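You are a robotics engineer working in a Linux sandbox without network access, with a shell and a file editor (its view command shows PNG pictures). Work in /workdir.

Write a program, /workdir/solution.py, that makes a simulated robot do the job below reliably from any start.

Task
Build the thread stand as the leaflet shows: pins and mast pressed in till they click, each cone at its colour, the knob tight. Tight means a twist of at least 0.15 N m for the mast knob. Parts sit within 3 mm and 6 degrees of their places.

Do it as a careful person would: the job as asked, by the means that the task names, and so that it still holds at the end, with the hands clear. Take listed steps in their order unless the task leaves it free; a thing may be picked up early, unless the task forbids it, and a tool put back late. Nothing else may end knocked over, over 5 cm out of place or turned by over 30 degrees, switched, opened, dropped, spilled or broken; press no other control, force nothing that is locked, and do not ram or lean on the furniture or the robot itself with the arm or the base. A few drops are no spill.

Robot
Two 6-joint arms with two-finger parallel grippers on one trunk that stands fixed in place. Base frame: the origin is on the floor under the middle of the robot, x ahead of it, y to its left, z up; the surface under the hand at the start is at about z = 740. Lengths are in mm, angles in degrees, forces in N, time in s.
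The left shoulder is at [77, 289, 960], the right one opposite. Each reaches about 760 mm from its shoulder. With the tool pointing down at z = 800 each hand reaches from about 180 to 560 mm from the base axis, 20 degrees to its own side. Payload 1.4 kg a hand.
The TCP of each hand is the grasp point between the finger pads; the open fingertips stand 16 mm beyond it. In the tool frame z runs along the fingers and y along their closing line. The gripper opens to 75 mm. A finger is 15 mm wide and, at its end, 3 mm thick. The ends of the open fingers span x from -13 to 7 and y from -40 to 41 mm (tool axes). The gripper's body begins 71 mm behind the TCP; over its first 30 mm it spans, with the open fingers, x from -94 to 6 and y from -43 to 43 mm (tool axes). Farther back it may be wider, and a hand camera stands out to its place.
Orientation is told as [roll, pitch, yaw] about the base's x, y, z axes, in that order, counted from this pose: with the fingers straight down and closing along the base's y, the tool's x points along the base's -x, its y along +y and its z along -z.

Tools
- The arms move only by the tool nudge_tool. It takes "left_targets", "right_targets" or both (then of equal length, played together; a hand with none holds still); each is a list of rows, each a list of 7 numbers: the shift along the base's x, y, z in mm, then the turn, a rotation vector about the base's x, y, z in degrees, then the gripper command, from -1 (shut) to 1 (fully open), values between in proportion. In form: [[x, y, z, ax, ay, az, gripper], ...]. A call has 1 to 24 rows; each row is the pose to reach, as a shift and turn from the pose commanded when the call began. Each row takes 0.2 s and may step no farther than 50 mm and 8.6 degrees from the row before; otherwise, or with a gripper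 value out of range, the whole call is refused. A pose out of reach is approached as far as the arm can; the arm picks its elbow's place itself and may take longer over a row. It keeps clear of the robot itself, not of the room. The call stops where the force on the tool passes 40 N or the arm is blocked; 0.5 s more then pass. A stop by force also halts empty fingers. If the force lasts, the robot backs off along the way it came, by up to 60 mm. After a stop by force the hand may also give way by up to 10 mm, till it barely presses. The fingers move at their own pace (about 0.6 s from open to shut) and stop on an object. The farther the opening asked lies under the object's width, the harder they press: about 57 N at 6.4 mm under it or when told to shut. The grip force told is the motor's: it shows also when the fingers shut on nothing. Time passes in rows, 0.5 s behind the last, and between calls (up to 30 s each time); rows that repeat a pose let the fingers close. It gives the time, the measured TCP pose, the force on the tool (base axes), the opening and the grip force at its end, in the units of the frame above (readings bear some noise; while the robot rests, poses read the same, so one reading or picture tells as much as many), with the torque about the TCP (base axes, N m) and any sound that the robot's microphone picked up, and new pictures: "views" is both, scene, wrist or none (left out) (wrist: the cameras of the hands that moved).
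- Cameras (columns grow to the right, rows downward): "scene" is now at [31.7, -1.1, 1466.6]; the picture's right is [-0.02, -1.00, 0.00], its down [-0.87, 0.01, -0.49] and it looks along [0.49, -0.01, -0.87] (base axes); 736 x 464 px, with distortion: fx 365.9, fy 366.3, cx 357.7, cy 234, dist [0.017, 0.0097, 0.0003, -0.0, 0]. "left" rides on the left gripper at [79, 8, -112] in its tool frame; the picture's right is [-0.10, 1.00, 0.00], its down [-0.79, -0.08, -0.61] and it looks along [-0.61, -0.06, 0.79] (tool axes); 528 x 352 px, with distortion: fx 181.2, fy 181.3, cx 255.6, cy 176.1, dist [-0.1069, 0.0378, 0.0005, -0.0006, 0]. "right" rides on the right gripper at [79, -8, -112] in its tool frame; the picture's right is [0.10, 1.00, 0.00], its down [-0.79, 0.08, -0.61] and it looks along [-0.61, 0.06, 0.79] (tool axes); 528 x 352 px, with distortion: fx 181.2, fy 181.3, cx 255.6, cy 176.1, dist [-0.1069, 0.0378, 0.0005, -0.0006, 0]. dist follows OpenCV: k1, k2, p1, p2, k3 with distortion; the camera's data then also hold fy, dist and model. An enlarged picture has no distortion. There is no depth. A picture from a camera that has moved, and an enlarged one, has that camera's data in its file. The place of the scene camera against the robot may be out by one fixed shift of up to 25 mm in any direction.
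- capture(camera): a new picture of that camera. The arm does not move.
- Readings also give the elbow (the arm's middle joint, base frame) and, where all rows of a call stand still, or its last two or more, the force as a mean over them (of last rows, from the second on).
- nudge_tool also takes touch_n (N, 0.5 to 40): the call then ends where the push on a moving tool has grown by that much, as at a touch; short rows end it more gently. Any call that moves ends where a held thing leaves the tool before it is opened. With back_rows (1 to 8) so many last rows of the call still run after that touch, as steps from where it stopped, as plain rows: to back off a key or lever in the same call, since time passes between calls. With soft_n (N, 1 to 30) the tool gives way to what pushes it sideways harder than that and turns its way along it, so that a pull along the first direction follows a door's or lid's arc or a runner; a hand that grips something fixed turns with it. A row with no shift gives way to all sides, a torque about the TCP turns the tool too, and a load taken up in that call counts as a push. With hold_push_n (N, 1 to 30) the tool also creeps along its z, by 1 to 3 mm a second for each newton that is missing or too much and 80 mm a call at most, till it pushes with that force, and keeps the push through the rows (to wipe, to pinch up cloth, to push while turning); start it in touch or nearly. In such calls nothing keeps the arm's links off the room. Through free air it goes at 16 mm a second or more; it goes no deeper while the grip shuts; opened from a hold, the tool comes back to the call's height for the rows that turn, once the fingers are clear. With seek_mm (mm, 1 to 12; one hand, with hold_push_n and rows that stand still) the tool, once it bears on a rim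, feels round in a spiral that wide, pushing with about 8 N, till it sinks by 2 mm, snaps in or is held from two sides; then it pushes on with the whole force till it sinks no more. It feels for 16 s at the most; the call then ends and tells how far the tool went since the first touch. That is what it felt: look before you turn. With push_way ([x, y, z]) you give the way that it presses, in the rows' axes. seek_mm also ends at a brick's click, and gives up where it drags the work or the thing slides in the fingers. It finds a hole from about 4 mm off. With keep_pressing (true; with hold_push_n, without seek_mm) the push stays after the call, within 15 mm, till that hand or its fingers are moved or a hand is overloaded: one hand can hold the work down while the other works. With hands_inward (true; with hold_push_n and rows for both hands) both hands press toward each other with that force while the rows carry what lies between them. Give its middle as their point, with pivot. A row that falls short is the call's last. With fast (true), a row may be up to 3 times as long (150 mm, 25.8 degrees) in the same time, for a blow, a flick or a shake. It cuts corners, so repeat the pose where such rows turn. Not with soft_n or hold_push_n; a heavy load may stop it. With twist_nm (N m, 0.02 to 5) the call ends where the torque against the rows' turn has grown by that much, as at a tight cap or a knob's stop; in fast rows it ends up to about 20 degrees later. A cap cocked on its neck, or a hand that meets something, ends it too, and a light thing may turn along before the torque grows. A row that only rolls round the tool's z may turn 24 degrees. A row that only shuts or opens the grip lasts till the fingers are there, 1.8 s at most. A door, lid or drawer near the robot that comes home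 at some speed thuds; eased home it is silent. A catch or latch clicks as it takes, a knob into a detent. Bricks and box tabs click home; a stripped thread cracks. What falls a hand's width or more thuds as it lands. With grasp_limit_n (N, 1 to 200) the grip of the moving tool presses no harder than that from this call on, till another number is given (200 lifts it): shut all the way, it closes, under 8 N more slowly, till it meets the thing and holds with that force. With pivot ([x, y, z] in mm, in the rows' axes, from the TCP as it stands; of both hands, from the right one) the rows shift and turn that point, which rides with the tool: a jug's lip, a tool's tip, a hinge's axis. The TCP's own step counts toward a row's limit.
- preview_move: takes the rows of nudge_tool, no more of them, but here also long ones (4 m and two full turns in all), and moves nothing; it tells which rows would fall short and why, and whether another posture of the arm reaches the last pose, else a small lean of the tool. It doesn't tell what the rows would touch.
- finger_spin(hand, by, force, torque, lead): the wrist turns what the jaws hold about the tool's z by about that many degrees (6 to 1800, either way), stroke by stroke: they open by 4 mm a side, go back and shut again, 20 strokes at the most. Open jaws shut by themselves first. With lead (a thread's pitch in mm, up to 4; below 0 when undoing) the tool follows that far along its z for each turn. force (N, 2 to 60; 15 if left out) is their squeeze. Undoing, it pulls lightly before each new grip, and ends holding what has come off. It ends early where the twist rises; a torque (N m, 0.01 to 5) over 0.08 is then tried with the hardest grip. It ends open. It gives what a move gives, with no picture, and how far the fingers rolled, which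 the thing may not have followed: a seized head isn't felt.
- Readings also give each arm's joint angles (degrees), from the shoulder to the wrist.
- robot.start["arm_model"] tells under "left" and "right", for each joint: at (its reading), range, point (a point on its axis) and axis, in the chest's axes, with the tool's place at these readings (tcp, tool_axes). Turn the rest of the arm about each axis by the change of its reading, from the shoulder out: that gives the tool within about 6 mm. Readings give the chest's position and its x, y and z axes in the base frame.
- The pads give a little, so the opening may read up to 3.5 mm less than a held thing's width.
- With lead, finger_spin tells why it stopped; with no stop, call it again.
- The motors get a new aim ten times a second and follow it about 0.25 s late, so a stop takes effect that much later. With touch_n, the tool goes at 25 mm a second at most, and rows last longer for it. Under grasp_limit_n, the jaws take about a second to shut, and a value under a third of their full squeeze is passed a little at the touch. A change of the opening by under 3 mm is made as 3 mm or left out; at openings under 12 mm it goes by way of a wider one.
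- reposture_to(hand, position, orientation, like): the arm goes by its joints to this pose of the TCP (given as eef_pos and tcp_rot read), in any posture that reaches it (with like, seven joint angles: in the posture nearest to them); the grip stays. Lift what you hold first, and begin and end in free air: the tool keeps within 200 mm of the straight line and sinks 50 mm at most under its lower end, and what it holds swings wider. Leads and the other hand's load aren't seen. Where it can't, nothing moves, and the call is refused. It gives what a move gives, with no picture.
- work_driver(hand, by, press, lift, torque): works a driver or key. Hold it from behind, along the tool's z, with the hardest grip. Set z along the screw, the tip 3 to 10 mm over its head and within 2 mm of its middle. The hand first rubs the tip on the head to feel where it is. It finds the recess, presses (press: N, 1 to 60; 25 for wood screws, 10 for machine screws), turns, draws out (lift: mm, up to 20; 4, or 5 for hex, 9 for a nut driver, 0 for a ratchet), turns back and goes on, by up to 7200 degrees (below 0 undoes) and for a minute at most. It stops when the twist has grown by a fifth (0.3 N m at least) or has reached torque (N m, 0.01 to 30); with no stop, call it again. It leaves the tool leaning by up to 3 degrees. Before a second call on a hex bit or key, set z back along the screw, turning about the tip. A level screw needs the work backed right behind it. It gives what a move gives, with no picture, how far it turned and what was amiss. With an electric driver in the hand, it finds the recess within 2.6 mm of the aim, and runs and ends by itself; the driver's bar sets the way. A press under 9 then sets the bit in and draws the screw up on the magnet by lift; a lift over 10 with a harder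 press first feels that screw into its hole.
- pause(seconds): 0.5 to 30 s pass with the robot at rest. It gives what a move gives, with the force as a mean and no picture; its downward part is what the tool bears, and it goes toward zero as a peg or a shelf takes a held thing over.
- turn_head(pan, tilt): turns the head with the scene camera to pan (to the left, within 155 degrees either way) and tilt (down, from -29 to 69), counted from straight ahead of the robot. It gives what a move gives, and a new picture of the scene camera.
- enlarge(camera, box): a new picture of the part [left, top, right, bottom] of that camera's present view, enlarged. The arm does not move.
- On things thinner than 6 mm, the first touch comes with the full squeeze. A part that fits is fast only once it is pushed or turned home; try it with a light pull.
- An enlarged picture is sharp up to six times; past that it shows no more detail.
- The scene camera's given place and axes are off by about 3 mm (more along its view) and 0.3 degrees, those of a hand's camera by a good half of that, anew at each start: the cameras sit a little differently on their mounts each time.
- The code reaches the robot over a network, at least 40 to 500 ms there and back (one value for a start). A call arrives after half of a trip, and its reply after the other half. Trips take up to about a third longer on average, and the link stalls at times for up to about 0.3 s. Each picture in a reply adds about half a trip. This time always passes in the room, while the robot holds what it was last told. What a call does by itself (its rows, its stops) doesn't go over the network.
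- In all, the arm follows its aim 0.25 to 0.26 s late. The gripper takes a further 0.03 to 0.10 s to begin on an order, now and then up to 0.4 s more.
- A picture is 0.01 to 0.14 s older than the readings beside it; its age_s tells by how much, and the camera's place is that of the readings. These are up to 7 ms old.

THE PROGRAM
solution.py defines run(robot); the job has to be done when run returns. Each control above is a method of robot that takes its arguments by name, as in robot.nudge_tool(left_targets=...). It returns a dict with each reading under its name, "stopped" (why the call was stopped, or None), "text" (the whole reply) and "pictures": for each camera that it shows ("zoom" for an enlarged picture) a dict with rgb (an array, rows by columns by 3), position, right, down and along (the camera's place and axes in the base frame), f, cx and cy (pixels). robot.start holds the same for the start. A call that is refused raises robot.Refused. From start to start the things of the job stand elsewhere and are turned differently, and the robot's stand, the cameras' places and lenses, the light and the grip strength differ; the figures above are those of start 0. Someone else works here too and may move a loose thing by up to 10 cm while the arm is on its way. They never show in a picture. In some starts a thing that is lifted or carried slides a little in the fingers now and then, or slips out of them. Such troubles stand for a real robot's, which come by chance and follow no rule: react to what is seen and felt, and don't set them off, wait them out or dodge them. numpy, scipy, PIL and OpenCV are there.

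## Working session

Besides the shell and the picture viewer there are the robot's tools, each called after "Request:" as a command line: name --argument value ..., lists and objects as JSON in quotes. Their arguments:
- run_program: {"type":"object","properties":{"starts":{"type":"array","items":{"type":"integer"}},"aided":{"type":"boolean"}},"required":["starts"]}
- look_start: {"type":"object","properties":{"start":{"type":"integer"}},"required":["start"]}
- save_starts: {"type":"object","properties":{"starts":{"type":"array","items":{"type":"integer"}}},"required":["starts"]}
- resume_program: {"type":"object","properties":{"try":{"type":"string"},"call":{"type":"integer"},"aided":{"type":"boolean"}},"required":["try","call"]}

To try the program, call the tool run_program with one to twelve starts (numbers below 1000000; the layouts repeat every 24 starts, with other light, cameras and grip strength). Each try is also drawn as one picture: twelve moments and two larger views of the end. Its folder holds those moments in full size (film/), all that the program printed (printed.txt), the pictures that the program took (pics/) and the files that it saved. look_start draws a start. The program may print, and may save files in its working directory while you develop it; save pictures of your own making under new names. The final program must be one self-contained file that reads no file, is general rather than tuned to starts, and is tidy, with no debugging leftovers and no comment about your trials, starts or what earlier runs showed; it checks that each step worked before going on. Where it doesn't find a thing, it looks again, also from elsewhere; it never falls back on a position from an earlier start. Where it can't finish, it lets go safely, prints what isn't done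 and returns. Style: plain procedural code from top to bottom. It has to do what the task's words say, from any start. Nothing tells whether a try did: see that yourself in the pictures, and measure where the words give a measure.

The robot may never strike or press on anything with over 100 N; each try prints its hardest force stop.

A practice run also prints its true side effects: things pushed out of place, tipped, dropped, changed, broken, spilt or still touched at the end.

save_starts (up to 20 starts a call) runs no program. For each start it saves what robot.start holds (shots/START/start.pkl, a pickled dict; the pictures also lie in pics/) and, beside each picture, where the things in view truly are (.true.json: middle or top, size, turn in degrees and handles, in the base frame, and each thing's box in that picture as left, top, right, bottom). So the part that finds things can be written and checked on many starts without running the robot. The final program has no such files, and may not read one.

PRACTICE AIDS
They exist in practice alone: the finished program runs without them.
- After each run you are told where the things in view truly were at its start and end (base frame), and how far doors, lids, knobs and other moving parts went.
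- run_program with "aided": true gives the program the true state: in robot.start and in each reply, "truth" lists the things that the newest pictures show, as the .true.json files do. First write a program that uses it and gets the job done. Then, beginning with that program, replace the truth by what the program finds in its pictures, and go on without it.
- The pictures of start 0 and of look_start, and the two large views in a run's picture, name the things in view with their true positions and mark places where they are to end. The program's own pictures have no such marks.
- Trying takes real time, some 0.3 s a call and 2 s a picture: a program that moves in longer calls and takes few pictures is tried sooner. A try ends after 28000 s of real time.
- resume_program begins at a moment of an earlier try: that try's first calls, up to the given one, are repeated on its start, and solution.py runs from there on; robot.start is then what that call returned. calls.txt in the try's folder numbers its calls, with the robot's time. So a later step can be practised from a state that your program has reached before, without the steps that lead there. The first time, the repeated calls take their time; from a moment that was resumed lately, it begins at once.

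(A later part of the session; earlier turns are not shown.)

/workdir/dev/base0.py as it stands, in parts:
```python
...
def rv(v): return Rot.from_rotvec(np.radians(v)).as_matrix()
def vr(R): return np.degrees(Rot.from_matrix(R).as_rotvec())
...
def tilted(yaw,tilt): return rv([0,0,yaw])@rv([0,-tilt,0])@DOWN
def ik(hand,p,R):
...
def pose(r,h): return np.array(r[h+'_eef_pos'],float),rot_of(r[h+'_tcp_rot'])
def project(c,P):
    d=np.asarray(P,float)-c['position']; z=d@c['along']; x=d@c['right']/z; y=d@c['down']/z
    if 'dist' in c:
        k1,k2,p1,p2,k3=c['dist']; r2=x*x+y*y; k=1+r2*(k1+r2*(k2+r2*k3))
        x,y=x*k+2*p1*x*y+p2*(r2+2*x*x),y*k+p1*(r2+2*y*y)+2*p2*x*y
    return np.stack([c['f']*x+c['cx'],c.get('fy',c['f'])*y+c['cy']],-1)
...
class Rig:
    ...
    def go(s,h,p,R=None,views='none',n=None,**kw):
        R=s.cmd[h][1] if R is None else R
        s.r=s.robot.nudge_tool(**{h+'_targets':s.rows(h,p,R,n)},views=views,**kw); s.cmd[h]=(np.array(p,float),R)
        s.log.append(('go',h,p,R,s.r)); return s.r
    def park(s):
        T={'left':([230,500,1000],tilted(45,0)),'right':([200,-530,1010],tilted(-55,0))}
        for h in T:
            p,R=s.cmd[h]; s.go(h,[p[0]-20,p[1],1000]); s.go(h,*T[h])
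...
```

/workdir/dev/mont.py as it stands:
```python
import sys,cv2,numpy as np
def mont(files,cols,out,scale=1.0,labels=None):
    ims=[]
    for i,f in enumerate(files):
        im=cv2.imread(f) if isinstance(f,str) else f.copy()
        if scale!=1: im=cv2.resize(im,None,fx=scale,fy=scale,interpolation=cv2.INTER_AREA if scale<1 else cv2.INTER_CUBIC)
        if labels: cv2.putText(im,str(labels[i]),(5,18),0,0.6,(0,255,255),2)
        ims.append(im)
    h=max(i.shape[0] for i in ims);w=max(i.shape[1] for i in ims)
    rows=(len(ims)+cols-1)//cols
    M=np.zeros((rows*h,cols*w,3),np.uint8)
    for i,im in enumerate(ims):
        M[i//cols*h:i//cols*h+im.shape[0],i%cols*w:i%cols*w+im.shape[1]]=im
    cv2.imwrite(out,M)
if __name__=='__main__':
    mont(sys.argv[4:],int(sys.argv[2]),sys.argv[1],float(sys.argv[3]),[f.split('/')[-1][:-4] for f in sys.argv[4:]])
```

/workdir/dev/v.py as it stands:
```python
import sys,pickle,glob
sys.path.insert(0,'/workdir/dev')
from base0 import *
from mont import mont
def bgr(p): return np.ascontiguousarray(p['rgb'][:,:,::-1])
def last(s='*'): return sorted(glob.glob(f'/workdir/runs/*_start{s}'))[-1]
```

```bash
cd /workdir; cat > dev/edge0.py <<'E'
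from v import *
from scipy.optimize import least_squares
from scipy.ndimage import map_coordinates, gaussian_filter1d
LUM=np.array([.33,.34,.33])
def seg(a,b,step,w,trim=1.5):
    a,b=np.array(a,float),np.array(b,float); L=np.linalg.norm(b-a); n=max(2,int(L/step)); t=(b-a)/L
    P=a+np.linspace(trim,L-trim,n)[:,None]*t
    return np.c_[P,np.tile(np.cross(t,[0,0,1.]),(n,1)),np.tile(t,(n,1)),np.tile(w,(n,1))]
def rect(x0,x1,y0,y1,z,step,w):
    C=[(x0,y0,z),(x1,y0,z),(x1,y1,z),(x0,y1,z)]
    return np.vstack([seg(C[i],C[(i+1)%4],step,w) for i in range(4)])
def circ(x,y,z,r,n,w):
    a=np.arange(n)*2*np.pi/n; N=np.c_[np.cos(a),np.sin(a),0*a]
    return np.c_[[x,y,z]+r*N,N,np.cross([0,0,1.],N),np.tile(w,(n,1))]
LAB=[(.6,.4,-1),(-1,.5,0),(.3,-1,-.3),(-1,-.3,.4)]
def model(D):
    E=[rect(D[0],D[1],-D[2],D[2],0,8,-LUM)]
    for y,w in zip((122,52,-52,-122),LAB):
        E+=[rect(D[3],D[4],y-D[5],y+D[5],D[6],4,-np.array(w)*.7),circ(0,y,0,D[7],8,LUM)]
    E+=[rect(-D[8],D[8],-D[9],D[9],0,4,LUM)]
    E+=[rect(D[10],D[11],D[12],D[13],D[14],15,np.array([.7,.3,0]))]
    return np.vstack(E)
D0=np.array([-55,35,157.5,-50,-33,17,0.3,4.2,5.2,7.2,-245,105,-372.5,372.5,-18])
def moved(c,x):
    R=rv(x[3:]); c=dict(c); c['position']=c['position']+x[:3]
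    for k in('right','down','along'): c[k]=R@c[k]
    return c
def search(c,E,w,img,sig=1.0,thr=.04):
    P=E[:,:3]; uv=project(c,P); t=project(c,P+.1*E[:,6:9])-uv; o=project(c,P+.1*E[:,3:6])-uv
    n=np.c_[t[:,1],-t[:,0]]; n/=np.linalg.norm(n,axis=1)[:,None]; n*=np.sign((n*o).sum(1))[:,None]
    d=P-c['position']; z=d@c['along']; H,W=img.shape[:2]
    ok=(z>0.4*np.linalg.norm(d,axis=1))&(uv>3).all(1)&(uv<[W-4,H-4]).all(1)
    s=np.arange(-w-2,w+2.01,.5); Q=(uv[:,None]+s[None,:,None]*n[:,None]).astype(np.float32)
    v=(cv2.remap(img,Q[...,0],Q[...,1],cv2.INTER_LINEAR,borderMode=cv2.BORDER_REPLICATE)*E[:,None,9:12]).sum(2)
    g=gaussian_filter1d(v,2*sig,axis=1,order=1)*2
    i=(g*np.exp(-.5*(s/w)**2))[:,4:-4].argmax(1)+4; k=np.arange(len(P))
    for _ in range(2): i=np.clip(i+(g[k,i+1]>g[k,i])-(g[k,i-1]>g[k,i]).astype(int),2,len(s)-3)
    a,b,cc=g[k,i-1],g[k,i],g[k,i+1]; ok&=(b>thr*.25)&(b>=a)&(b>=cc)
    off=s[i]+.25*(a-cc)/np.minimum(a-2*b+cc,-1e-9)
    return uv+off[:,None]*n,n,ok
def prep(c): return cv2.GaussianBlur((c['rgb'].astype(np.float32)/255),(0,0),.6)
def draw(c,E,ok=None,k=2):
    im=cv2.resize(bgr(c),None,fx=k,fy=k,interpolation=cv2.INTER_CUBIC); d=E[:,:3]-c['position']
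    for j,p in enumerate(project(c,E[:,:3])):
        if d[j]@c['along']>0.4*np.linalg.norm(d[j]): cv2.circle(im,tuple(np.round((p+.5)*k-.5).astype(int)),1,(0,255,0) if ok is None or ok[j] else (255,0,255),-1)
    return im
def localize(c,E,x=None,ws=(24,18,14,10,7,5,3,2,2),sp=(20,6)):
    img=prep(c); x=np.zeros(6) if x is None else x
    for w in ws:
        q,n,ok=search(moved(c,x),E,w,img,sig=max(1,w/10))
        f=lambda x: np.r_[((project(moved(c,x),E[ok,:3])-q[ok])*n[ok]).sum(1),x[:3]/sp[0],x[3:]/sp[1]]
        s=least_squares(f,x,loss='cauchy',f_scale=w/5); x=s.x
    r=np.full(len(E),99.); r[ok]=s.fun[:-6]
    return x,r
E
cat > dev/t1.py <<'E'
from edge0 import *
# refine dims with the scene zooms
data=[]
for s in (1,4,7,13,14,20):
    d=pickle.load(open(f'/workdir/runs/006_start{s}/survey.pkl','rb'))
    b=[t for t in d['truth'] if t['name']=='thread guide bar'][0]['centre']
    data.append((d['tiles']+d['close'],np.array([b[0]+170,b[1]-10,769.])))
def mod(D,o):
    E=model(np.where(np.arange(15)<15,D,D0)) ; return E
N=len(model(D0)); 
import edge0
# linearised model in D
E0=model(D0); 
def lin():
    J=[]
    for i in range(15):
        for e in (1e-4,-1e-4):
            D=D0.copy(); D[i]+=e; E=model(D)
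            if E.shape==E0.shape: J.append((E[:,:3]-E0[:,:3])/e); break
        else: J.append(0*E0[:,:3])
    return np.array(J)
J=lin()
def Em(D,o):
    E=E0.copy(); E[:,:3]+=np.tensordot(D-D0,J,1)+o; return E
X=np.zeros((6,6)); D=D0.copy()
imgs=[[prep(p) for p in P] for P,o in data]
for w in (40,30,20,10,5,3,2):
    S=[[search(moved(p,X[i]),Em(D,o),w,im,sig=max(1,w/10)) for p,im in zip(P,imgs[i])] for i,(P,o) in enumerate(data)]
    def f(v):
        X=v[:36].reshape(6,6); D=v[36:] if w<=5 else D0; r=[X[:,3:].ravel()/.3,(v[36:]-D0)*.1]
        for i,(P,o) in enumerate(data):
            E=Em(D,o)
            for p,(q,n,ok) in zip(P,S[i]): r.append(((project(moved(p,X[i]),E[ok,:3])-q[ok])*n[ok]).sum(1))
        return np.concatenate(r)
    s=least_squares(f,np.r_[X.ravel(),D],loss='cauchy',f_scale=w/5,max_nfev=10); X=s.x[:36].reshape(6,6); D=s.x[36:]
    print(w,np.median(abs(s.fun)),len(s.fun))
print(X);print(D)
mont([draw(moved(data[5][0][j],X[5]),Em(D,data[5][1]),k=1) for j in (6,7,2,3)],2,'a.png')
E
cd dev; time python3 t1.py
```

```text
40 2.5969713429692307 5411
30 0.7568571842470125 6143
20 0.45541480609136487 6421
10 0.3760261996081231 6405
5 0.163534036373842 6380
3 0.11897887388981473 6371
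2 0.11579438610966022 6339
[[ 12.8   -3.96 -14.35  -0.06  -0.12  -0.08]
 [ 10.33 -11.43 -15.59   0.15  -0.01   0.29]
 [  3.51   9.75 -10.58  -0.02   0.27   0.44]
 [ 10.23   5.25  -9.76   0.08  -0.01   0.13]
 [ -2.4   12.08 -15.5   -0.11   0.12  -0.05]
 [ -7.57   7.38  -9.02   0.13  -0.1   -0.37]]
[ -54.95   35.96  157.93  -50.18  -33.1    16.99    0.46    4.31    5.35    7.31 -244.43  103.9  -374.13  373.91  -18.09]
real	0m7.891s
user	0m11.111s
sys	0m0.507s
```

```bash
cd /workdir/dev; cat >> edge0.py <<'E'
D1=np.array([-55,36,158,-50.1,-33.1,17,0.45,4.3,5.3,7.3,-244.3,104,-374,374,-18])
def world(o):
    E=model(D1); E[:,:3]+=o; return E
def coarse(c,E,span=9,step=1.5):
    img=cv2.GaussianBlur(prep(c),(0,0),2); H,W=img.shape[:2]; best=[]
    gx,gy=cv2.Sobel(img,-1,1,0)/8,cv2.Sobel(img,-1,0,1)/8
    a=np.arange(-span,span+.1,step)
    for roll in (-4.5,-1.5,1.5,4.5):
      for i in a:
        for j in a:
            x=np.r_[0,0,0,i*c['right']+j*c['down']+roll*c['along']]; m=moved(c,x)
            P=E[:,:3]; uv=project(m,P); t=project(m,P+.1*E[:,6:9])-uv; o=project(m,P+.1*E[:,3:6])-uv
            n=np.c_[t[:,1],-t[:,0]]; L=np.linalg.norm(n,axis=1); n/=L[:,None]; n*=np.sign((n*o).sum(1))[:,None]
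            d=P-m['position']; ok=(d@m['along']>0.4*np.linalg.norm(d,axis=1))&(uv>3).all(1)&(uv<[W-4,H-4]).all(1)
            u,v=np.round(uv[ok]).astype(int).T
            g=((gx[v,u]*n[ok,:1]+gy[v,u]*n[ok,1:])*E[ok,9:12]).sum(1)
            best.append((np.tanh(g/.03).sum(),x))
    return max(best,key=lambda b:b[0])[1]
def hand_err(c,x,p):
    R=rv(x[3:]); return c['position']+x[:3]+R@(p-c['position'])-p, x[3:]
E
cat > t2.py <<'E'
from edge0 import *
L=pickle.load(open('/workdir/runs/005_start5/log.pkl','rb'))
E=world([540,10,769]); ims=[]
for h,p,R,r in L:
    if h not in r['pictures']: continue
    c=r['pictures'][h]; x,res=localize(c,E,coarse(c,E),ws=(10,7,5,3,2,2))
    p,R=pose(r,h); dp,dr=hand_err(c,x,p); ok=abs(res)<.7
    print(np.array(r[h+'_joint angles'])[[0,1,3,4,5,6]],'dp',dp,'dr',dr,'tool dp',dp@R,'dr',dr@R,ok.sum(),np.median(abs(res[ok])).round(2))
    ims.append(draw(moved(c,x),E,ok,k=1))
mont(ims[:9],3,'a.png')
E
time python3 t2.py
```

```text
[27.5 34.7 81.9 28.4 90.7  1.8] dp [-4.89 -3.7  -3.07] dr [-0.58 -0.08 -0.32] tool dp [ 6.68 -1.24 -0.94] dr [ 0.64  0.18 -0.05] 235 0.25
[27.6 36.9 86.2 22.8 90.9  1. ] dp [-4.4  -2.75 -2.76] dr [-0.62  0.03 -0.14] tool dp [ 5.82 -0.51 -0.61] dr [ 0.52  0.3  -0.19] 250 0.32
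[34.  35.5 96.4  4.5 89.1 -0.6] dp [-3.81 -3.56 -5.54] dr [-0.81  0.29 -0.16] tool dp [ 7.55 -0.74  0.45] dr [ 0.47  0.7  -0.23] 217 0.34
[41.1 46.  74.5  6.1 90.2 -0.5] dp [-3.04 -2.92 -7.3 ] dr [-0.46 -0.42  0.23] tool dp [ 8.37 -0.12  0.98] dr [ 0.19 -0.01 -0.64] 88 0.22
[27.3 33.2 90.3 37.  90.9  2.3] dp [-1.51 -3.22 -3.43] dr [-0.34 -0.15 -0.17] tool dp [ 3.71 -2.29  2.34] dr [0.4  0.01 0.03] 210 0.3
[27.9 34.2 86.1 50.5 94.2 26.5] dp [-1.89 -1.66  0.25] dr [-0.72  0.06 -0.07] tool dp [ 1.85 -1.62 -0.59] dr [ 0.72  0.07 -0.06] 191 0.2
[ 15.1  17.  113.4  22.6  93.9   7.4] dp [-5.17 -1.92 -0.65] dr [-0.65  0.73 -0.87] tool dp [ 5.06 -1.3  -1.87] dr [0.9  0.81 0.52] 214 0.28
[ 20.1  24.8 100.9  28.   70.1 -35.4] dp [-1.49 -5.62 -1.42] dr [-0.42  0.06 -0.4 ] tool dp [ 5.5  -1.51 -1.82] dr [0.35 0.4  0.25] 268 0.32
[ 29.2  25.4 100.6  31.9 110.6  42.5] dp [-2.97 -0.63 -1.16] dr [-0.74 -0.38 -0.05] tool dp [ 2.87 -1.5  -0.33] dr [ 0.53 -0.58 -0.26] 217 0.29
[25.3 27.2 89.  43.2 93.6  7.4] dp [-3.51 -0.43 -0.21] dr [-0.65 -0.09 -0.68] tool dp [ 3.32  0.62 -1.05] dr [0.85 0.11 0.41] 243 0.31
[ 30.2  42.5  64.7  73.3  90.2 -59.5] dp [-0.48 -2.86  1.58] dr [-0.98 -0.23 -0.56] tool dp [ 2.87  0.47 -1.56] dr [0.23 0.98 0.56] 201 0.33
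real	0m3.128s
user	0m3.088s
sys	0m0.111s
```

View /workdir/dev/a.png

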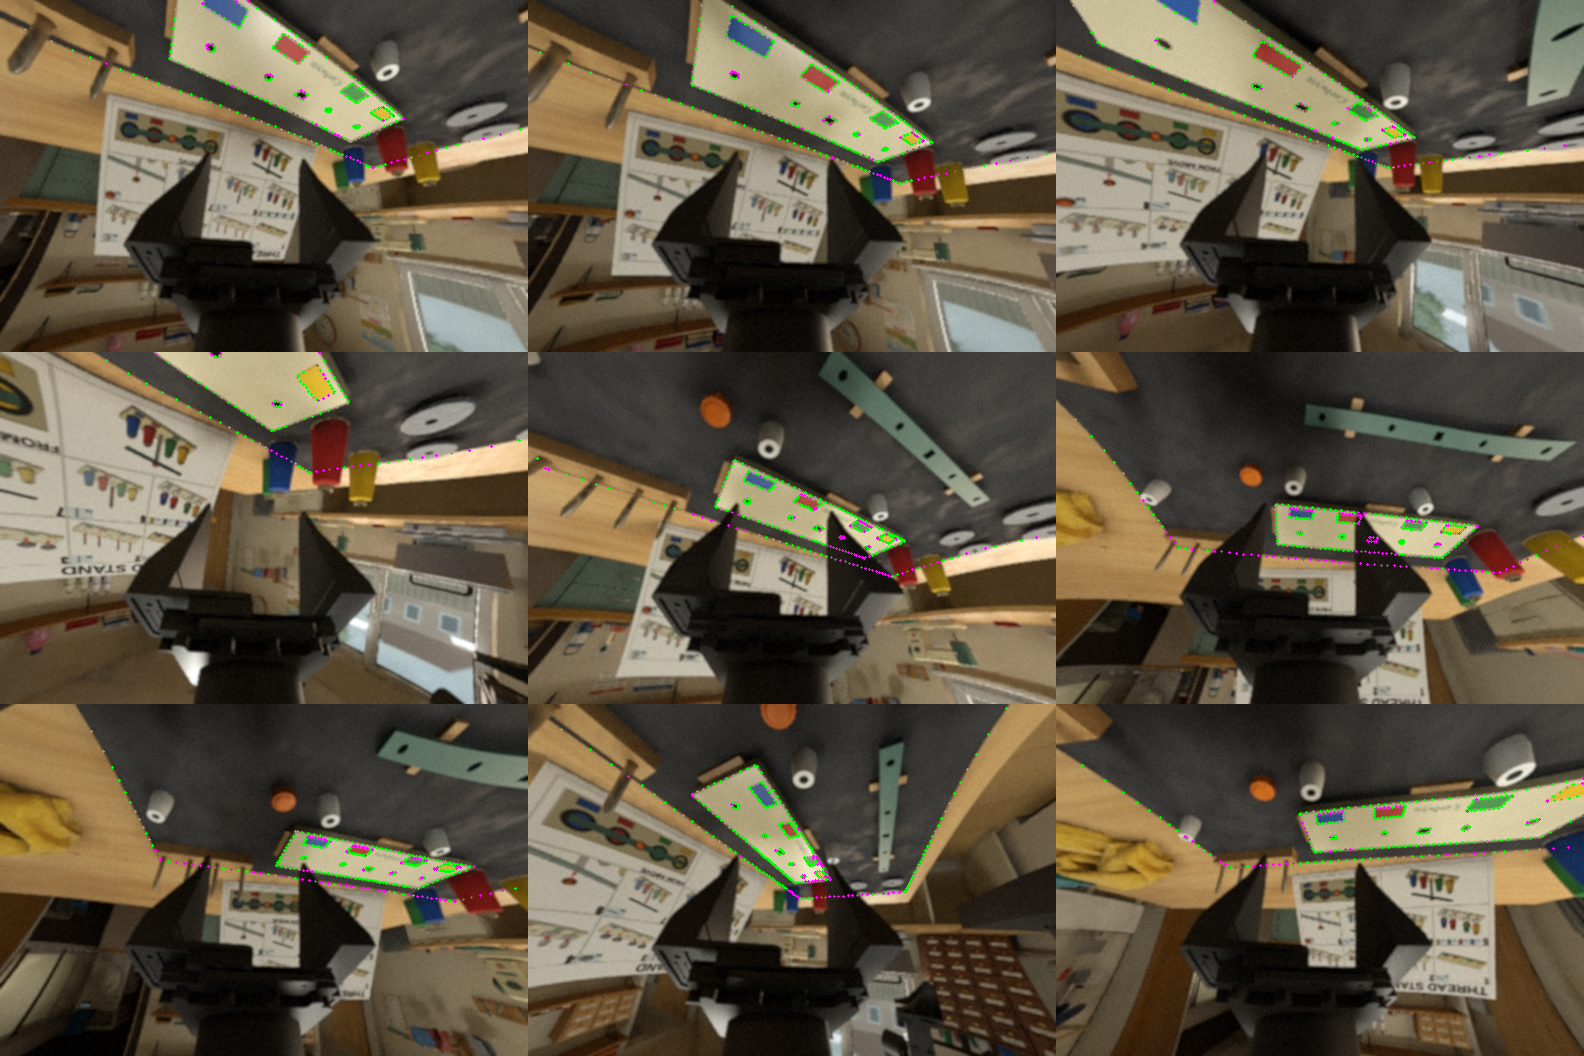

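```bash
cd /workdir; cat > dev/e3.py <<'E'
def run(robot):
    g=Rig(robot); g.park(); rng=np.random.default_rng(1)
    b=[t for t in robot.start['truth'] if t['name']=='thread guide bar'][0]['centre']
    o=np.array([b[0]+170,b[1]-10,769.]); out=[]
    for h,sy in (('right',-300),('left',300)):
        g.go(h,[400,sy*.6,1000],tilted(-sy/15,25)); k=0
        while k<26:
            p=o+rng.uniform([-170,-130,105],[-10,130,190]); az=np.degrees(np.arctan2(p[1]-sy,p[0]-60))
            R=tilted(az+rng.uniform(-35,35),rng.uniform(5,50))@rv([0,0,rng.uniform(-10,10)])
            q,d=ik(h,p,R)
            if q is None or d>505 or q[3]>82: continue
            k+=1
            a=g.go(h,p,R); r=robot.pause(seconds=.5); c=robot.capture(camera=h)['pictures'][h]
            out.append((h,p,R,a,r,c))
            if k==3:
                out[-1]+=([robot.enlarge(camera=h,box=bx)['pictures']['zoom'] for bx in ([0,0,527,351],[130,0,400,180],[190,110,330,200])],)
        g.go(h,[400,sy*.6,1000],tilted(-sy/15,25)); g.park()
    pickle.dump((o,out),open('log.pkl','wb'))
E
cat dev/base0.py dev/e3.py > solution.py
```

```text
(no output)
```

Request:
run_program --starts '[7,10,27]' --aided true

```text
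start 7: the program ran to its end; ended at 170 s after 178 calls; force stops 0; side effects: none; picture: runs/007_start7/film.png
truly, at the start (base frame, mm): felt disc middle [480.0, 285.0, 761.0], turned -90.0 degrees; cone holder middle [566.0, -452.0, 751.0], turned 159.0 degrees; yellow overlock cone middle [576.0, 307.0, 793.0], turned 28.0 degrees; felt disc middle [480.0, 200.0, 761.0], turned -90.0 degrees; cone holder middle [359.0, -183.0, 766.0], turned 118.0 degrees; green overlock cone middle [674.0, 306.0, 793.0], turned 58.0 degrees; felt disc middle [395.0, 285.0, 761.0], turned -90.0 degrees; cone holder middle [465.0, -5.0, 766.0], turned -71.0 degrees; red overlock cone middle [556.0, 219.0, 793.0], turned -91.0 degrees; felt disc middle [395.0, 200.0, 761.0], turned -90.0 degrees; cone holder middle [327.0, -251.0, 755.0], turned 26.0 degrees; blue overlock cone middle [666.0, 203.0, 793.0], turned 10.0 degrees; thread guide bar middle [420.0, -30.0, 763.0], turned -90.0 degrees; spool pin middle [645.0, -253.0, 792.0], turned -90.0 degrees; spool pin middle [645.0, -298.0, 792.0], turned -90.0 degrees; spool pin middle [645.0, -343.0, 792.0], turned -90.0 degrees
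truly, at the end (base frame, mm): felt disc middle [480.0, 285.0, 761.0], turned -90.0 degrees; cone holder middle [566.0, -452.0, 751.0], turned 159.0 degrees; yellow overlock cone middle [576.0, 307.0, 793.0], turned 28.0 degrees; felt disc middle [480.0, 200.0, 761.0], turned -90.0 degrees; cone holder middle [359.0, -183.0, 766.0], turned 118.0 degrees; green overlock cone middle [674.0, 306.0, 793.0], turned 58.0 degrees; felt disc middle [395.0, 285.0, 761.0], turned -90.0 degrees; cone holder middle [465.0, -5.0, 766.0], turned -71.0 degrees; red overlock cone middle [556.0, 219.0, 793.0], turned -91.0 degrees; felt disc middle [395.0, 200.0, 761.0], turned -90.0 degrees; cone holder middle [327.0, -251.0, 755.0], turned 26.0 degrees; blue overlock cone middle [666.0, 203.0, 793.0], turned 10.0 degrees; thread guide bar middle [420.0, -30.0, 763.0], turned -90.0 degrees; spool pin middle [645.0, -253.0, 792.0], turned -90.0 degrees; spool pin middle [645.0, -298.0, 792.0], turned -90.0 degrees; spool pin middle [645.0, -343.0, 792.0], turned -90.0 degrees

start 10: the program ran to its end; ended at 201 s after 178 calls; force stops 0; side effects: none; picture: runs/007_start10/film.png
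truly, at the start (base frame, mm): felt disc middle [380.0, 435.0, 761.0], turned -90.0 degrees; cone holder middle [599.0, -279.0, 755.0], turned -76.0 degrees; yellow overlock cone middle [465.0, 435.0, 793.0], turned -90.0 degrees; felt disc middle [380.0, 350.0, 761.0], turned -90.0 degrees; cone holder middle [338.0, -114.0, 766.0], turned -132.0 degrees; green overlock cone middle [533.0, 451.0, 793.0], turned 5.0 degrees; felt disc middle [295.0, 435.0, 761.0], turned -90.0 degrees; cone holder middle [354.0, 215.0, 766.0], turned 90.0 degrees; red overlock cone middle [465.0, 350.0, 793.0], turned -90.0 degrees; felt disc middle [295.0, 350.0, 761.0], turned -90.0 degrees; cone holder middle [415.0, -166.0, 766.0], turned 1.0 degrees; blue overlock cone middle [535.0, 313.0, 793.0], turned 106.0 degrees; thread guide bar middle [320.0, 120.0, 763.0], turned -90.0 degrees; spool pin middle [545.0, -102.0, 792.0], turned -90.0 degrees; spool pin middle [545.0, -147.0, 792.0], turned -90.0 degrees; spool pin middle [545.0, -192.0, 792.0], turned -90.0 degrees
truly, at the end (base frame, mm): felt disc middle [380.0, 435.0, 761.0], turned -90.0 degrees; cone holder middle [599.0, -279.0, 755.0], turned -76.0 degrees; yellow overlock cone middle [465.0, 435.0, 793.0], turned -90.0 degrees; felt disc middle [380.0, 350.0, 761.0], turned -90.0 degrees; cone holder middle [338.0, -114.0, 766.0], turned -132.0 degrees; green overlock cone middle [533.0, 451.0, 793.0], turned 5.0 degrees; felt disc middle [295.0, 435.0, 761.0], turned -90.0 degrees; cone holder middle [354.0, 215.0, 766.0], turned 90.0 degrees; red overlock cone middle [465.0, 350.0, 793.0], turned -90.0 degrees; felt disc middle [295.0, 350.0, 761.0], turned -90.0 degrees; cone holder middle [415.0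, -166.0, 766.0], turned 1.0 degrees; blue overlock cone middle [535.0, 313.0, 793.0], turned 106.0 degrees; thread guide bar middle [320.0, 120.0, 763.0], turned -90.0 degrees; spool pin middle [545.0, -102.0, 792.0], turned -90.0 degrees; spool pin middle [545.0, -147.0, 792.0], turned -90.0 degrees; spool pin middle [545.0, -192.0, 792.0], turned -90.0 degrees

start 27: the program ran to its end; ended at 196 s after 178 calls; force stops 0; side effects: none; picture: runs/007_start27/film.png
truly, at the start (base frame, mm): felt disc middle [380.0, 185.0, 761.0], turned -90.0 degrees; cone holder middle [393.0, -115.0, 766.0], turned -88.0 degrees; yellow overlock cone middle [499.0, 223.0, 793.0], turned 18.0 degrees; felt disc middle [380.0, 100.0, 761.0], turned -90.0 degrees; cone holder middle [408.0, -415.0, 766.0], turned 42.0 degrees; green overlock cone middle [649.0, 192.0, 782.0], turned 159.0 degrees; felt disc middle [295.0, 185.0, 761.0], turned -90.0 degrees; cone holder middle [248.0, -485.0, 766.0], turned -117.0 degrees; red overlock cone middle [472.0, 72.0, 793.0], turned 94.0 degrees; felt disc middle [295.0, 100.0, 761.0], turned -90.0 degrees; cone holder middle [282.0, -185.0, 766.0], turned -65.0 degrees; blue overlock cone middle [542.0, 125.0, 793.0], turned -104.0 degrees; thread guide bar middle [320.0, -130.0, 763.0], turned -90.0 degrees; spool pin middle [545.0, -353.0, 792.0], turned -90.0 degrees; spool pin middle [545.0, -398.0, 792.0], turned -90.0 degrees; spool pin middle [545.0, -443.0, 792.0], turned -90.0 degrees
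truly, at the end (base frame, mm): felt disc middle [380.0, 185.0, 761.0], turned -90.0 degrees; cone holder middle [393.0, -115.0, 766.0], turned -88.0 degrees; yellow overlock cone middle [499.0, 223.0, 793.0], turned 18.0 degrees; felt disc middle [380.0, 100.0, 761.0], turned -90.0 degrees; cone holder middle [408.0, -415.0, 766.0], turned 42.0 degrees; green overlock cone middle [649.0, 192.0, 782.0], turned 159.0 degrees; felt disc middle [295.0, 185.0, 761.0], turned -90.0 degrees; cone holder middle [248.0, -485.0, 766.0], turned -117.0 degrees; red overlock cone middle [472.0, 72.0, 793.0], turned 94.0 degrees; felt disc middle [295.0, 100.0, 761.0], turned -90.0 degrees; cone holder middle [282.0, -185.0, 766.0], turned -65.0 degrees; blue overlock cone middle [542.0, 125.0, 793.0], turned -104.0 degrees; thread guide bar middle [320.0, -130.0, 763.0], turned -90.0 degrees; spool pin middle [545.0, -353.0, 792.0], turned -90.0 degrees; spool pin middle [545.0, -398.0, 792.0], turned -90.0 degrees; spool pin middle [545.0, -443.0, 792.0], turned -90.0 degrees
```

```bash
cd /workdir/dev; ls -la --time-style=full-iso ../runs/007*/log.pkl; cat > t3.py <<'E'
from edge0 import *
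ALL={}
for s in (7,10,27):
    o,L=pickle.load(open(f'/workdir/runs/007_start{s}/log.pkl','rb'))
    E=world(o); 
    for t in L:
        h,pc,Rc,a,r,c=t[:6]
        x,res=localize(c,E,coarse(c,E),ws=(10,7,5,3,2,2))
        p,R=pose(r,h); dp,dr=hand_err(c,x,p); ok=abs(res)<.7
        q=np.array(r[h+'_joint angles'])[[0,1,3,4,5,6]]
        ALL.setdefault((s,h),[]).append(dict(q=q,p=p,R=R,dp=dp,dr=dr,n=ok.sum(),pc=pc,Rc=Rc,pa=pose(a,h)[0],x=x,c={k:v for k,v in c.items() if k!='rgb'}))
pickle.dump(ALL,open('cal.pkl','wb'))
for k,L in ALL.items():
    dp=np.array([l['dp'] for l in L]); dr=np.array([l['dr'] for l in L]); e=np.array([l['p']-l['pc'] for l in L]);  cr=np.array([l['p']-l['pa'] for l in L]); er=np.array([vr(l['R']@l['Rc'].T) for l in L])
    print(k,'dp',np.median(dp,0),dp.std(0),'dr',np.median(dr,0),dr.std(0),'n',min(l['n'] for l in L),'\n    track',e.mean(0),e.std(0),er.mean(0),er.std(0),'creep',cr.std(0))
o,L=pickle.load(open(f'/workdir/runs/007_start10/log.pkl','rb'))
z=L[2][6]; print([(p['f'],p['cx'],p['cy'],p['rgb'].shape) for p in z])
mont([bgr(p) for p in z]+[bgr(L[2][5])],2,'a.png')
E
time python3 t3.py
```

```text
-rw-r--r-- 1 agent agent 32830089 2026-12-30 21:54:57.334067558 +0000 ../runs/007_start10/log.pkl
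-rw-r--r-- 1 agent agent 32830526 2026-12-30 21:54:50.274067300 +0000 ../runs/007_start27/log.pkl
-rw-r--r-- 1 agent agent 32830479 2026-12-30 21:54:28.118066490 +0000 ../runs/007_start7/log.pkl
(7, 'right') dp [-4.12  0.61  3.13] [0.75 1.35 0.94] dr [ 0.4  -1.3  -0.27] [0.12 0.22 0.14] n 101 
    track [0.41 0.44 0.12] [1.65 1.88 2.11] [ 0.09 -0.14 -0.08] [0.43 0.44 0.6 ] creep [3.44 1.96 2.06]
(7, 'left') dp [  5.39  15.86 -12.23] [2.12 2.35 3.35] dr [ 3.71  3.5  -1.9 ] [0.58 0.48 0.23] n 150 
    track [ 0.02  0.17 -0.38] [1.62 1.35 2.39] [ 0.04  0.05 -0.03] [0.32 0.51 0.67] creep [3.77 2.56 2.03]
(10, 'right') dp [ 3.71 -4.78 -6.38] [1.27 1.3  1.97] dr [-4.74 -1.33  2.39] [0.4  0.54 0.57] n 188 
    track [ 0.1  -0.4  -0.24] [1.85 1.57 1.95] [-0.   -0.04  0.02] [0.52 0.46 0.55] creep [2.84 2.93 1.91]
(10, 'left') dp [ 4.16  5.29 -4.67] [1.37 2.22 2.33] dr [ 2.49  1.48 -1.55] [0.44 0.41 0.17] n 95 
    track [-0.37  0.03 -0.7 ] [1.89 1.22 1.47] [ 0.16  0.16 -0.  ] [0.38 0.57 0.57] creep [3.66 2.79 0.95]
(27, 'right') dp [-0.74 -2.98 -0.96] [0.78 2.21 1.27] dr [ 0.75  1.42 -2.14] [0.57 0.57 0.32] n 134 
    track [-0.64  0.53  0.48] [1.73 1.46 1.45] [ 0.05 -0.01  0.06] [0.34 0.46 0.53] creep [3.16 1.57 1.05]
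(27, 'left') dp [-4.14 -6.62  1.98] [1.23 0.9  1.44] dr [-0.45 -2.3   0.28] [0.2  0.21 0.26] n 89 
    track [-0.42 -0.03 -0.28] [1.56 1.48 2.21] [ 0.06 -0.01 -0.08] [0.46 0.5  0.72] creep [2.99 3.25 1.9 ]
[(169.7, 257.5, 177.9, (354, 528, 3)), (328.7, 245.5, 345.8, (354, 528, 3)), (663.6, 246.6, 257.5, (354, 528, 3))]
real	0m31.650s
user	0m30.906s
sys	0m0.455s
```

View /workdir/dev/a.png

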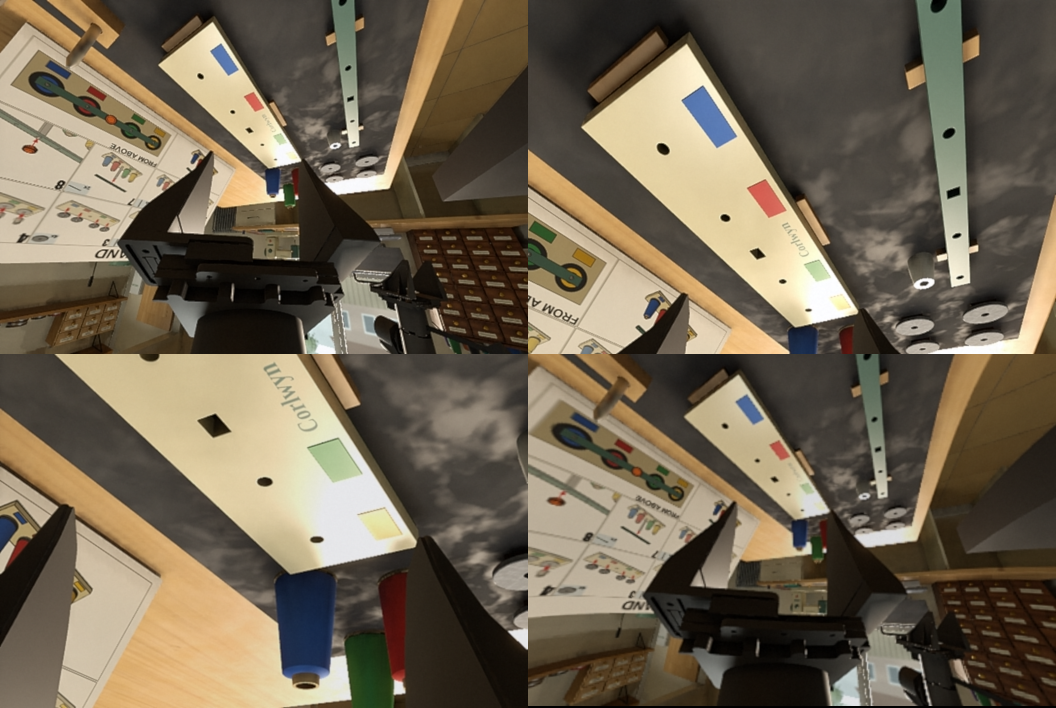

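```bash
cd /workdir/dev; cat > t4.py <<'E'
from edge0 import *
ALL=pickle.load(open('cal.pkl','rb'))
def Rx(a): return rv([a,0,0])
def Ry(a): return rv([0,a,0])
def Rz(a): return rv([0,0,a])
def chain(h,q):
    sg=1 if h=='right' else -1
    p=np.array([60,-300*sg,960.]); R=np.eye(3); P=[];A=[]
    for off,ax,a in (([0,0,0],[0,0,sg],q[0]),([20,0,0],[0,1,0],q[1]),([0,0,264],[0,1,0],q[2]),([-60,0,245],[0,1,0],q[3]),([0,0,74],[sg,0,0],q[4]-90),([0,0,0],[0,0,sg],q[5])):
        p=p+R@off; P.append(p); A.append(R@ax); R=R@rv(np.array(ax)*a)
    return np.array(P),np.array(A),p+R@[44,0,166.3],R
def design(h,l):
    P,A,p,R=chain(h,l['q']); J=np.r_[np.cross(A,p-P).T*np.pi/180,A.T]
    m=[(1,.5*(P[1]+P[2]),1.4),(2,.5*(P[2]+P[3]),1.0),(3,P[4],.45),(5,P[5]+R@[0,0,70],.9)]
    tau=np.array([sum(np.cross(c-P[j],[0,0,-9.81*w])@A[j] for k,c,w in m if k>=j)/1000 for j in range(6)])
    qc,_=ik(h,l['pc'],l['Rc']); lag=qc-l['q']
    B={'off':J,'grav':(J*tau)[:,1:5],'mount':np.block([[R,np.zeros((3,3))],[np.zeros((3,3)),R]]),'base':np.r_[np.c_[np.eye(3),np.cross(np.eye(3),p-P[0]).T[:,:2]*np.pi/180],np.c_[np.zeros((3,3)),np.eye(3)[:,:2]]],
       'lag':J*lag,'gain':J*(l['q']-[0,30,90,30,90,0])/100,'sgn':J*np.tanh(tau/.1),'lagsgn':J*np.sign(lag)}
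    return B,tau
for names in (['off'],['off','mount'],['off','grav'],['off','grav','mount'],['off','mount','base'],['off','grav','mount','base'],['off','grav','mount','lag'],['off','grav','mount','gain'],['off','grav','mount','sgn']):
    print(names)
    for (s,h),L in ALL.items():
        W=np.array([1,1,1,4,4,4.])
        X=np.vstack([np.hstack([design(h,l)[0][n] for n in names])*W[:,None] for l in L]); y=np.concatenate([np.r_[l['dp']+0,l['dr']]*W for l in L])
        sig=np.concatenate([np.full(design(h,L[0])[0][n].shape[1],3.) if n!='mount' else [2,2,2,.3,.3,.3] for n in names])
        f=lambda b: np.r_[X@b-y,.3*b/sig]
        b=least_squares(f,np.zeros(X.shape[1]),loss='soft_l1',f_scale=.5).x
        r=(X@b-y).reshape(-1,6)/W
        print('  ',s,h,'rms',np.sqrt((r**2).mean(0)), b if names==['off','grav','mount'] else '')
E
time python3 t4.py
```

```text
['off']
   7 right rms [1.42 1.84 2.43 0.2  0.16 0.16] 
   7 left rms [1.46 2.25 2.15 0.24 0.42 0.25] 
   10 right rms [1.9  1.85 1.63 0.18 0.2  0.24] 
   10 left rms [1.46 2.55 2.53 0.21 0.3  0.3 ] 
   27 right rms [0.94 1.87 0.8  0.18 0.29 0.19] 
   27 left rms [1.18 1.54 1.62 0.23 0.14 0.22] 
['off', 'mount']
   7 right rms [0.5  1.69 1.46 0.23 0.09 0.15] 
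   7 left rms [0.95 2.04 2.43 0.18 0.16 0.23] 
   10 right rms [1.26 1.74 1.5  0.17 0.17 0.22] 
   10 left rms [1.06 2.67 2.56 0.17 0.18 0.27] 
   27 right rms [1.12 1.54 0.73 0.13 0.19 0.17] 
   27 left rms [1.07 1.28 1.26 0.17 0.14 0.22] 
['off', 'grav']
   7 right rms [1.2  1.7  0.92 0.19 0.33 0.15] 
   7 left rms [1.14 2.34 1.04 0.34 0.41 0.24] 
   10 right rms [1.57 1.83 0.69 0.29 0.12 0.22] 
   10 left rms [1.31 2.53 0.95 0.31 0.36 0.31] 
   27 right rms [0.81 2.   0.53 0.19 0.27 0.19] 
   27 left rms [1.22 1.41 1.   0.28 0.17 0.2 ] 
['off', 'grav', 'mount']
   7 right rms [0.46 1.59 0.83 0.2  0.17 0.15] [ 0.42 -1.81  2.52 -1.35  0.73  0.55  0.1  -0.32  0.45  0.41  3.82  1.24 -1.56 -0.21 -0.29 -0.01]
   7 left rms [0.96 2.01 1.32 0.21 0.19 0.19] [-1.34  5.24 -9.74  6.15 -0.41 -3.11 -0.19  1.18 -0.95  1.43 -6.12  1.79 -2.29  0.76 -0.36 -0.  ]
   10 right rms [1.09 1.62 0.77 0.22 0.15 0.22] [ 0.48  3.17 -3.22  2.35  3.2  -3.86 -0.12  0.21 -0.1  -2.22 -0.11  2.23 -1.11 -0.4   0.54 -0.06]
   10 left rms [1.   2.65 1.01 0.21 0.22 0.26] [-0.24  3.41 -5.75  2.97  1.25 -2.1  -0.16  0.75 -0.49  0.83 -3.56  0.32 -0.28  0.83 -0.26  0.01]
   27 right rms [0.9  1.63 0.39 0.15 0.13 0.14] [-0.72  1.64 -2.42  1.93 -0.09  1.95 -0.06  0.18 -0.09  1.29  0.75  0.9  -1.35 -0.6  -0.54  0.  ]
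   27 left rms [0.99 1.18 0.92 0.15 0.17 0.16] [ 1.07 -1.46  0.92 -1.76  1.64  0.4   0.09  0.03  0.29  2.22 -1.33 -2.18 -0.27 -0.38 -0.82  0.03]
['off', 'mount', 'base']
   7 right rms [0.43 0.77 0.37 0.09 0.08 0.13] 
   7 left rms [0.48 0.7  0.76 0.07 0.09 0.22] 
   10 right rms [0.69 0.67 0.44 0.09 0.15 0.16] 
   10 left rms [0.68 0.93 0.9  0.11 0.15 0.18] 
   27 right rms [0.59 0.77 0.41 0.08 0.17 0.17] 
   27 left rms [0.83 0.55 0.73 0.09 0.15 0.21] 
['off', 'grav', 'mount', 'base']
   7 right rms [0.42 0.75 0.36 0.1  0.07 0.12] 
   7 left rms [0.48 0.68 0.71 0.07 0.07 0.18] 
   10 right rms [0.72 0.63 0.42 0.11 0.12 0.15] 
   10 left rms [0.65 0.87 0.85 0.12 0.17 0.18] 
   27 right rms [0.57 0.76 0.41 0.08 0.15 0.14] 
   27 left rms [0.79 0.54 0.67 0.08 0.13 0.14] 
['off', 'grav', 'mount', 'lag']
   7 right rms [0.46 1.5  0.7  0.2  0.17 0.12] 
   7 left rms [1.03 1.93 1.24 0.19 0.18 0.16] 
   10 right rms [1.05 1.7  0.7  0.2  0.13 0.16] 
   10 left rms [0.94 2.43 0.9  0.23 0.21 0.23] 
   27 right rms [0.93 1.52 0.36 0.13 0.14 0.15] 
   27 left rms [1.   1.1  0.85 0.16 0.18 0.13] 
['off', 'grav', 'mount', 'gain']
   7 right rms [0.63 1.31 0.87 0.18 0.14 0.15] 
   7 left rms [0.84 1.63 1.09 0.19 0.2  0.23] 
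   10 right rms [0.59 0.97 0.66 0.22 0.15 0.25] 
   10 left rms [1.1  1.11 0.76 0.2  0.23 0.37] 
   27 right rms [0.85 1.18 0.46 0.16 0.13 0.18] 
   27 left rms [1.14 1.01 0.89 0.15 0.17 0.15] 
['off', 'grav', 'mount', 'sgn']
   7 right rms [0.46 1.56 0.82 0.19 0.17 0.15] 
   7 left rms [0.98 1.99 1.32 0.21 0.19 0.2 ] 
   10 right rms [1.07 1.63 0.77 0.22 0.15 0.22] 
   10 left rms [0.98 2.6  1.   0.21 0.23 0.27] 
   27 right rms [0.9  1.62 0.39 0.15 0.13 0.14] 
   27 left rms [1.   1.15 0.92 0.14 0.17 0.16] 
real	0m2.621s
user	0m2.777s
sys	0m0.048s
```

```bash
cd /workdir/dev; cat > t5.py <<'E'
exec(open('t4.py').read().split('for names in')[0])
def fit(L,h,use,show=False):
    W=np.array([1,1,1,4,4,4.])
    pre=[(l,design(h,l)[1],ik(h,l['pc'],l['Rc'])[0]-l['q'],chain(h,l['q'])) for l in L]
    S=dict(off=[3]*6,shift=[20]*3,brot=[1]*2,mount=[2,2,2,.3,.3,.3],grav=[.5]*4,lag=[1]*6,tool=[10]*3,gain=[1]*6,sgn=[.2]*4)
    sig=np.concatenate([S[k] for k in use]); 
    def un(b):
        d={k:np.zeros(len(v)) for k,v in S.items()}; i=0
        for k in use: d[k]=b[i:i+len(S[k])]; i+=len(S[k])
        return d
    def res(b):
        d=un(b); out=[]
        for l,tau,lag,(_,_,p0,R0) in pre:
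            dq=d['off']+np.r_[0,d['grav']*tau[1:5],0]+d['lag']*np.sign(lag)*.1+d['gain']*(l['q']-[0,30,90,30,90,0])/100+np.r_[0,d['sgn']*np.tanh(tau[1:5]/.1),0]
            P,A,p,R=chain(h,l['q']+dq); B=rv(np.r_[d['brot'],0]); p=P[0]+B@(p-P[0])+d['shift']; R=B@R
            p=p+R@(d['mount'][:3]+d['tool']); R=R@rv(d['mount'][3:])
            out.append(np.r_[p-p0-l['dp'],vr(R@R0.T@rv(l['dr']).T)])
        return np.array(out)
    b=least_squares(lambda b:np.r_[(res(b)*W).ravel(),.4*b/sig],np.zeros(len(sig)),loss='soft_l1',f_scale=.5).x
    r=res(b); print('  ',s,h,'rms',np.sqrt((r**2).mean(0)),' '.join(f'{k}{un(b)[k]}' for k in use) if show else '')
for use,show in ((['off','shift'],1),(['off','shift','mount'],1),(['off','shift','mount','grav'],1),(['off','shift','mount','grav','lag'],1)):
    print(use)
    for (s,h),L in ALL.items(): fit(L,h,use,show)
E
time python3 t5.py
```

```text
['off', 'shift']
   7 right rms [0.56 1.43 1.05 0.21 0.18 0.16] off[-0.03  0.14  0.28 -1.71  0.32  0.15] shift[-9.46 -0.48  3.36]
   7 left rms [0.76 0.82 1.17 0.1  0.12 0.22] off[-0.17 -0.1  -0.55  5.48 -0.37 -2.19] shift[18.99  2.68 -8.08]
   10 right rms [0.96 0.92 0.7  0.13 0.14 0.21] off[ 1.21  0.35  0.36  1.97  3.18 -3.2 ] shift[9.28 3.76 0.41]
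   10 left rms [0.79 1.04 0.83 0.14 0.22 0.26] off[ 0.55 -0.33  0.42  2.59  0.79 -1.41] shift[14.77 -1.13 -2.37]
   27 right rms [0.71 1.16 0.83 0.15 0.22 0.18] off[-0.05 -0.1   0.68  0.57 -0.38  2.56] shift[ 5.41 -3.47  2.68]
   27 left rms [1.1  0.78 0.91 0.12 0.16 0.23] off[ 0.38  0.78 -0.69 -1.85  1.67 -0.24] shift[-11.21  -0.25   1.4 ]
['off', 'shift', 'mount']
   7 right rms [0.46 0.84 0.76 0.2  0.09 0.15] off[-0.18  0.42 -0.12 -1.51  0.72  0.05] shift[-7.71  1.12  2.87] mount[ 2.5   1.66 -2.53 -0.5  -0.13 -0.02]
   7 left rms [0.47 0.79 1.14 0.1  0.1  0.22] off[-0.26  0.09 -1.02  5.94 -0.25 -2.24] shift[ 18.83   0.72 -10.8 ] mount[-0.25  0.82 -2.54  0.2  -0.17  0.01]
   10 right rms [0.77 0.72 0.68 0.13 0.15 0.21] off[ 0.96  0.35  0.12  2.19  3.26 -3.37] shift[ 8.79  4.12 -0.12] mount[ 0.28  2.05  0.43 -0.2   0.02 -0.05]
   10 left rms [0.66 0.96 0.85 0.14 0.17 0.26] off[ 0.47 -0.28  0.02  3.13  1.01 -1.46] shift[13.89 -1.84 -5.28] mount[-1.23  0.04 -1.36  0.29 -0.23  0.01]
   27 right rms [0.59 0.82 0.47 0.09 0.17 0.17] off[-0.07  0.41 -0.28  1.37 -0.18  2.53] shift[ 6.04 -3.04 -0.95] mount[ 1.1   0.38 -3.2  -0.27 -0.42  0.01]
   27 left rms [0.92 0.59 0.92 0.11 0.13 0.23] off[ 0.33  0.87 -0.8  -1.54  1.65 -0.24] shift[-10.52  -0.02  -1.19] mount[-2.33 -1.12 -2.36  0.04 -0.32  0.02]
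['off', 'shift', 'mount', 'grav']
   7 right rms [0.45 0.78 0.73 0.2  0.09 0.15] off[-0.17  0.09  0.4  -1.62  0.69  0.06] shift[-7.5   1.09  2.85] mount[ 2.86  1.57 -1.61 -0.47 -0.12 -0.02] grav[ 0.02 -0.1   0.33 -0.02]
   7 left rms [0.47 0.8  1.12 0.09 0.09 0.19] off[-0.26 -0.48 -1.45  6.05 -0.31 -2.25] shift[ 19.47   0.37 -10.62] mount[-0.53  0.8  -1.35  0.13 -0.36  0.01] grav[0.03 0.12 0.13 1.05]
   10 right rms [0.78 0.68 0.65 0.13 0.13 0.21] off[ 0.98 -0.01  1.42  2.15  3.26 -3.36] shift[ 9.31  4.33 -1.92] mount[ 0.73  2.17  0.38 -0.2   0.1  -0.05] grav[ 0.02 -0.28  0.42 -0.43]
   10 left rms [0.59 0.86 0.76 0.15 0.19 0.25] off[ 0.48 -1.   -0.3   3.28  0.99 -1.45] shift[14.73 -2.27 -5.95] mount[-1.15  0.1  -0.43  0.26 -0.23  0.01] grav[0.05 0.08 0.2  0.1 ]
   27 right rms [0.58 0.8  0.47 0.1  0.16 0.14] off[-0.07  0.33  0.03  1.5  -0.15  2.53] shift[ 6.15 -2.95 -0.32] mount[ 0.85  0.43 -1.95 -0.32 -0.64  0.01] grav[ 0.01 -0.08  0.34  1.12]
   27 left rms [0.85 0.6  0.86 0.08 0.14 0.17] off[ 0.32  0.31 -1.31 -1.42  1.67 -0.23] shift[-10.11  -0.7   -0.03] mount[-2.94 -1.27 -0.43  0.05 -0.66  0.02] grav[0.02 0.17 0.15 1.9 ]
['off', 'shift', 'mount', 'grav', 'lag']
   7 right rms [0.38 0.74 0.66 0.19 0.09 0.12] off[-0.15 -0.07  0.05 -1.46  0.69  0.07] shift[-7.54  1.04  2.31] mount[ 2.53  1.58 -1.66 -0.46 -0.13 -0.02] grav[ 0.03 -0.04  0.24 -0.57] lag[ 0.   -0.26 -0.56 -0.31 -1.25 -0.53]
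   7 left rms [0.49 0.79 1.01 0.07 0.08 0.16] off[-0.31 -0.47 -1.09  5.83 -0.31 -2.32] shift[ 18.36   0.41 -10.79] mount[-0.6   0.84 -1.7   0.18 -0.23  0.01] grav[0.04 0.03 0.21 0.28] lag[-0.13 -0.58 -0.33  0.38 -0.86 -0.86]
   10 right rms [0.75 0.69 0.59 0.12 0.12 0.14] off[ 1.09 -0.56  1.18  2.5   3.25 -3.27] shift[10.56  4.27 -4.08] mount[ 0.88  2.06  0.04 -0.14  0.18 -0.05] grav[ 0.05 -0.25  0.27 -1.34] lag[ 0.17 -0.33 -0.07 -0.48 -1.5  -0.84]
   10 left rms [0.54 0.87 0.71 0.13 0.19 0.23] off[ 0.44 -0.9  -0.08  3.09  1.02 -1.47] shift[14.65 -2.4  -4.89] mount[-1.04 -0.19 -0.25  0.31 -0.25  0.02] grav[ 0.05  0.06  0.27 -0.09] lag[-0.55 -0.51 -0.4   0.04 -0.69 -0.36]
   27 right rms [0.58 0.75 0.45 0.08 0.15 0.14] off[-0.05  0.36 -0.29  1.48 -0.15  2.55] shift[ 5.95 -3.17 -0.11] mount[ 1.    0.43 -1.85 -0.32 -0.57  0.01] grav[ 0.01 -0.02  0.24  0.58] lag[-0.16 -0.31 -0.04 -0.16 -0.87  0.08]
   27 left rms [0.85 0.63 0.83 0.09 0.12 0.13] off[ 0.27  0.21 -1.29 -1.47  1.63 -0.27] shift[-10.52  -0.65  -0.31] mount[-2.82 -1.42 -0.47  0.1  -0.59  0.02] grav[0.04 0.15 0.21 1.02] lag[-0.14 -0.29 -0.1   0.01 -1.21 -0.58]
real	0m27.537s
user	0m27.681s
sys	0m0.040s
```

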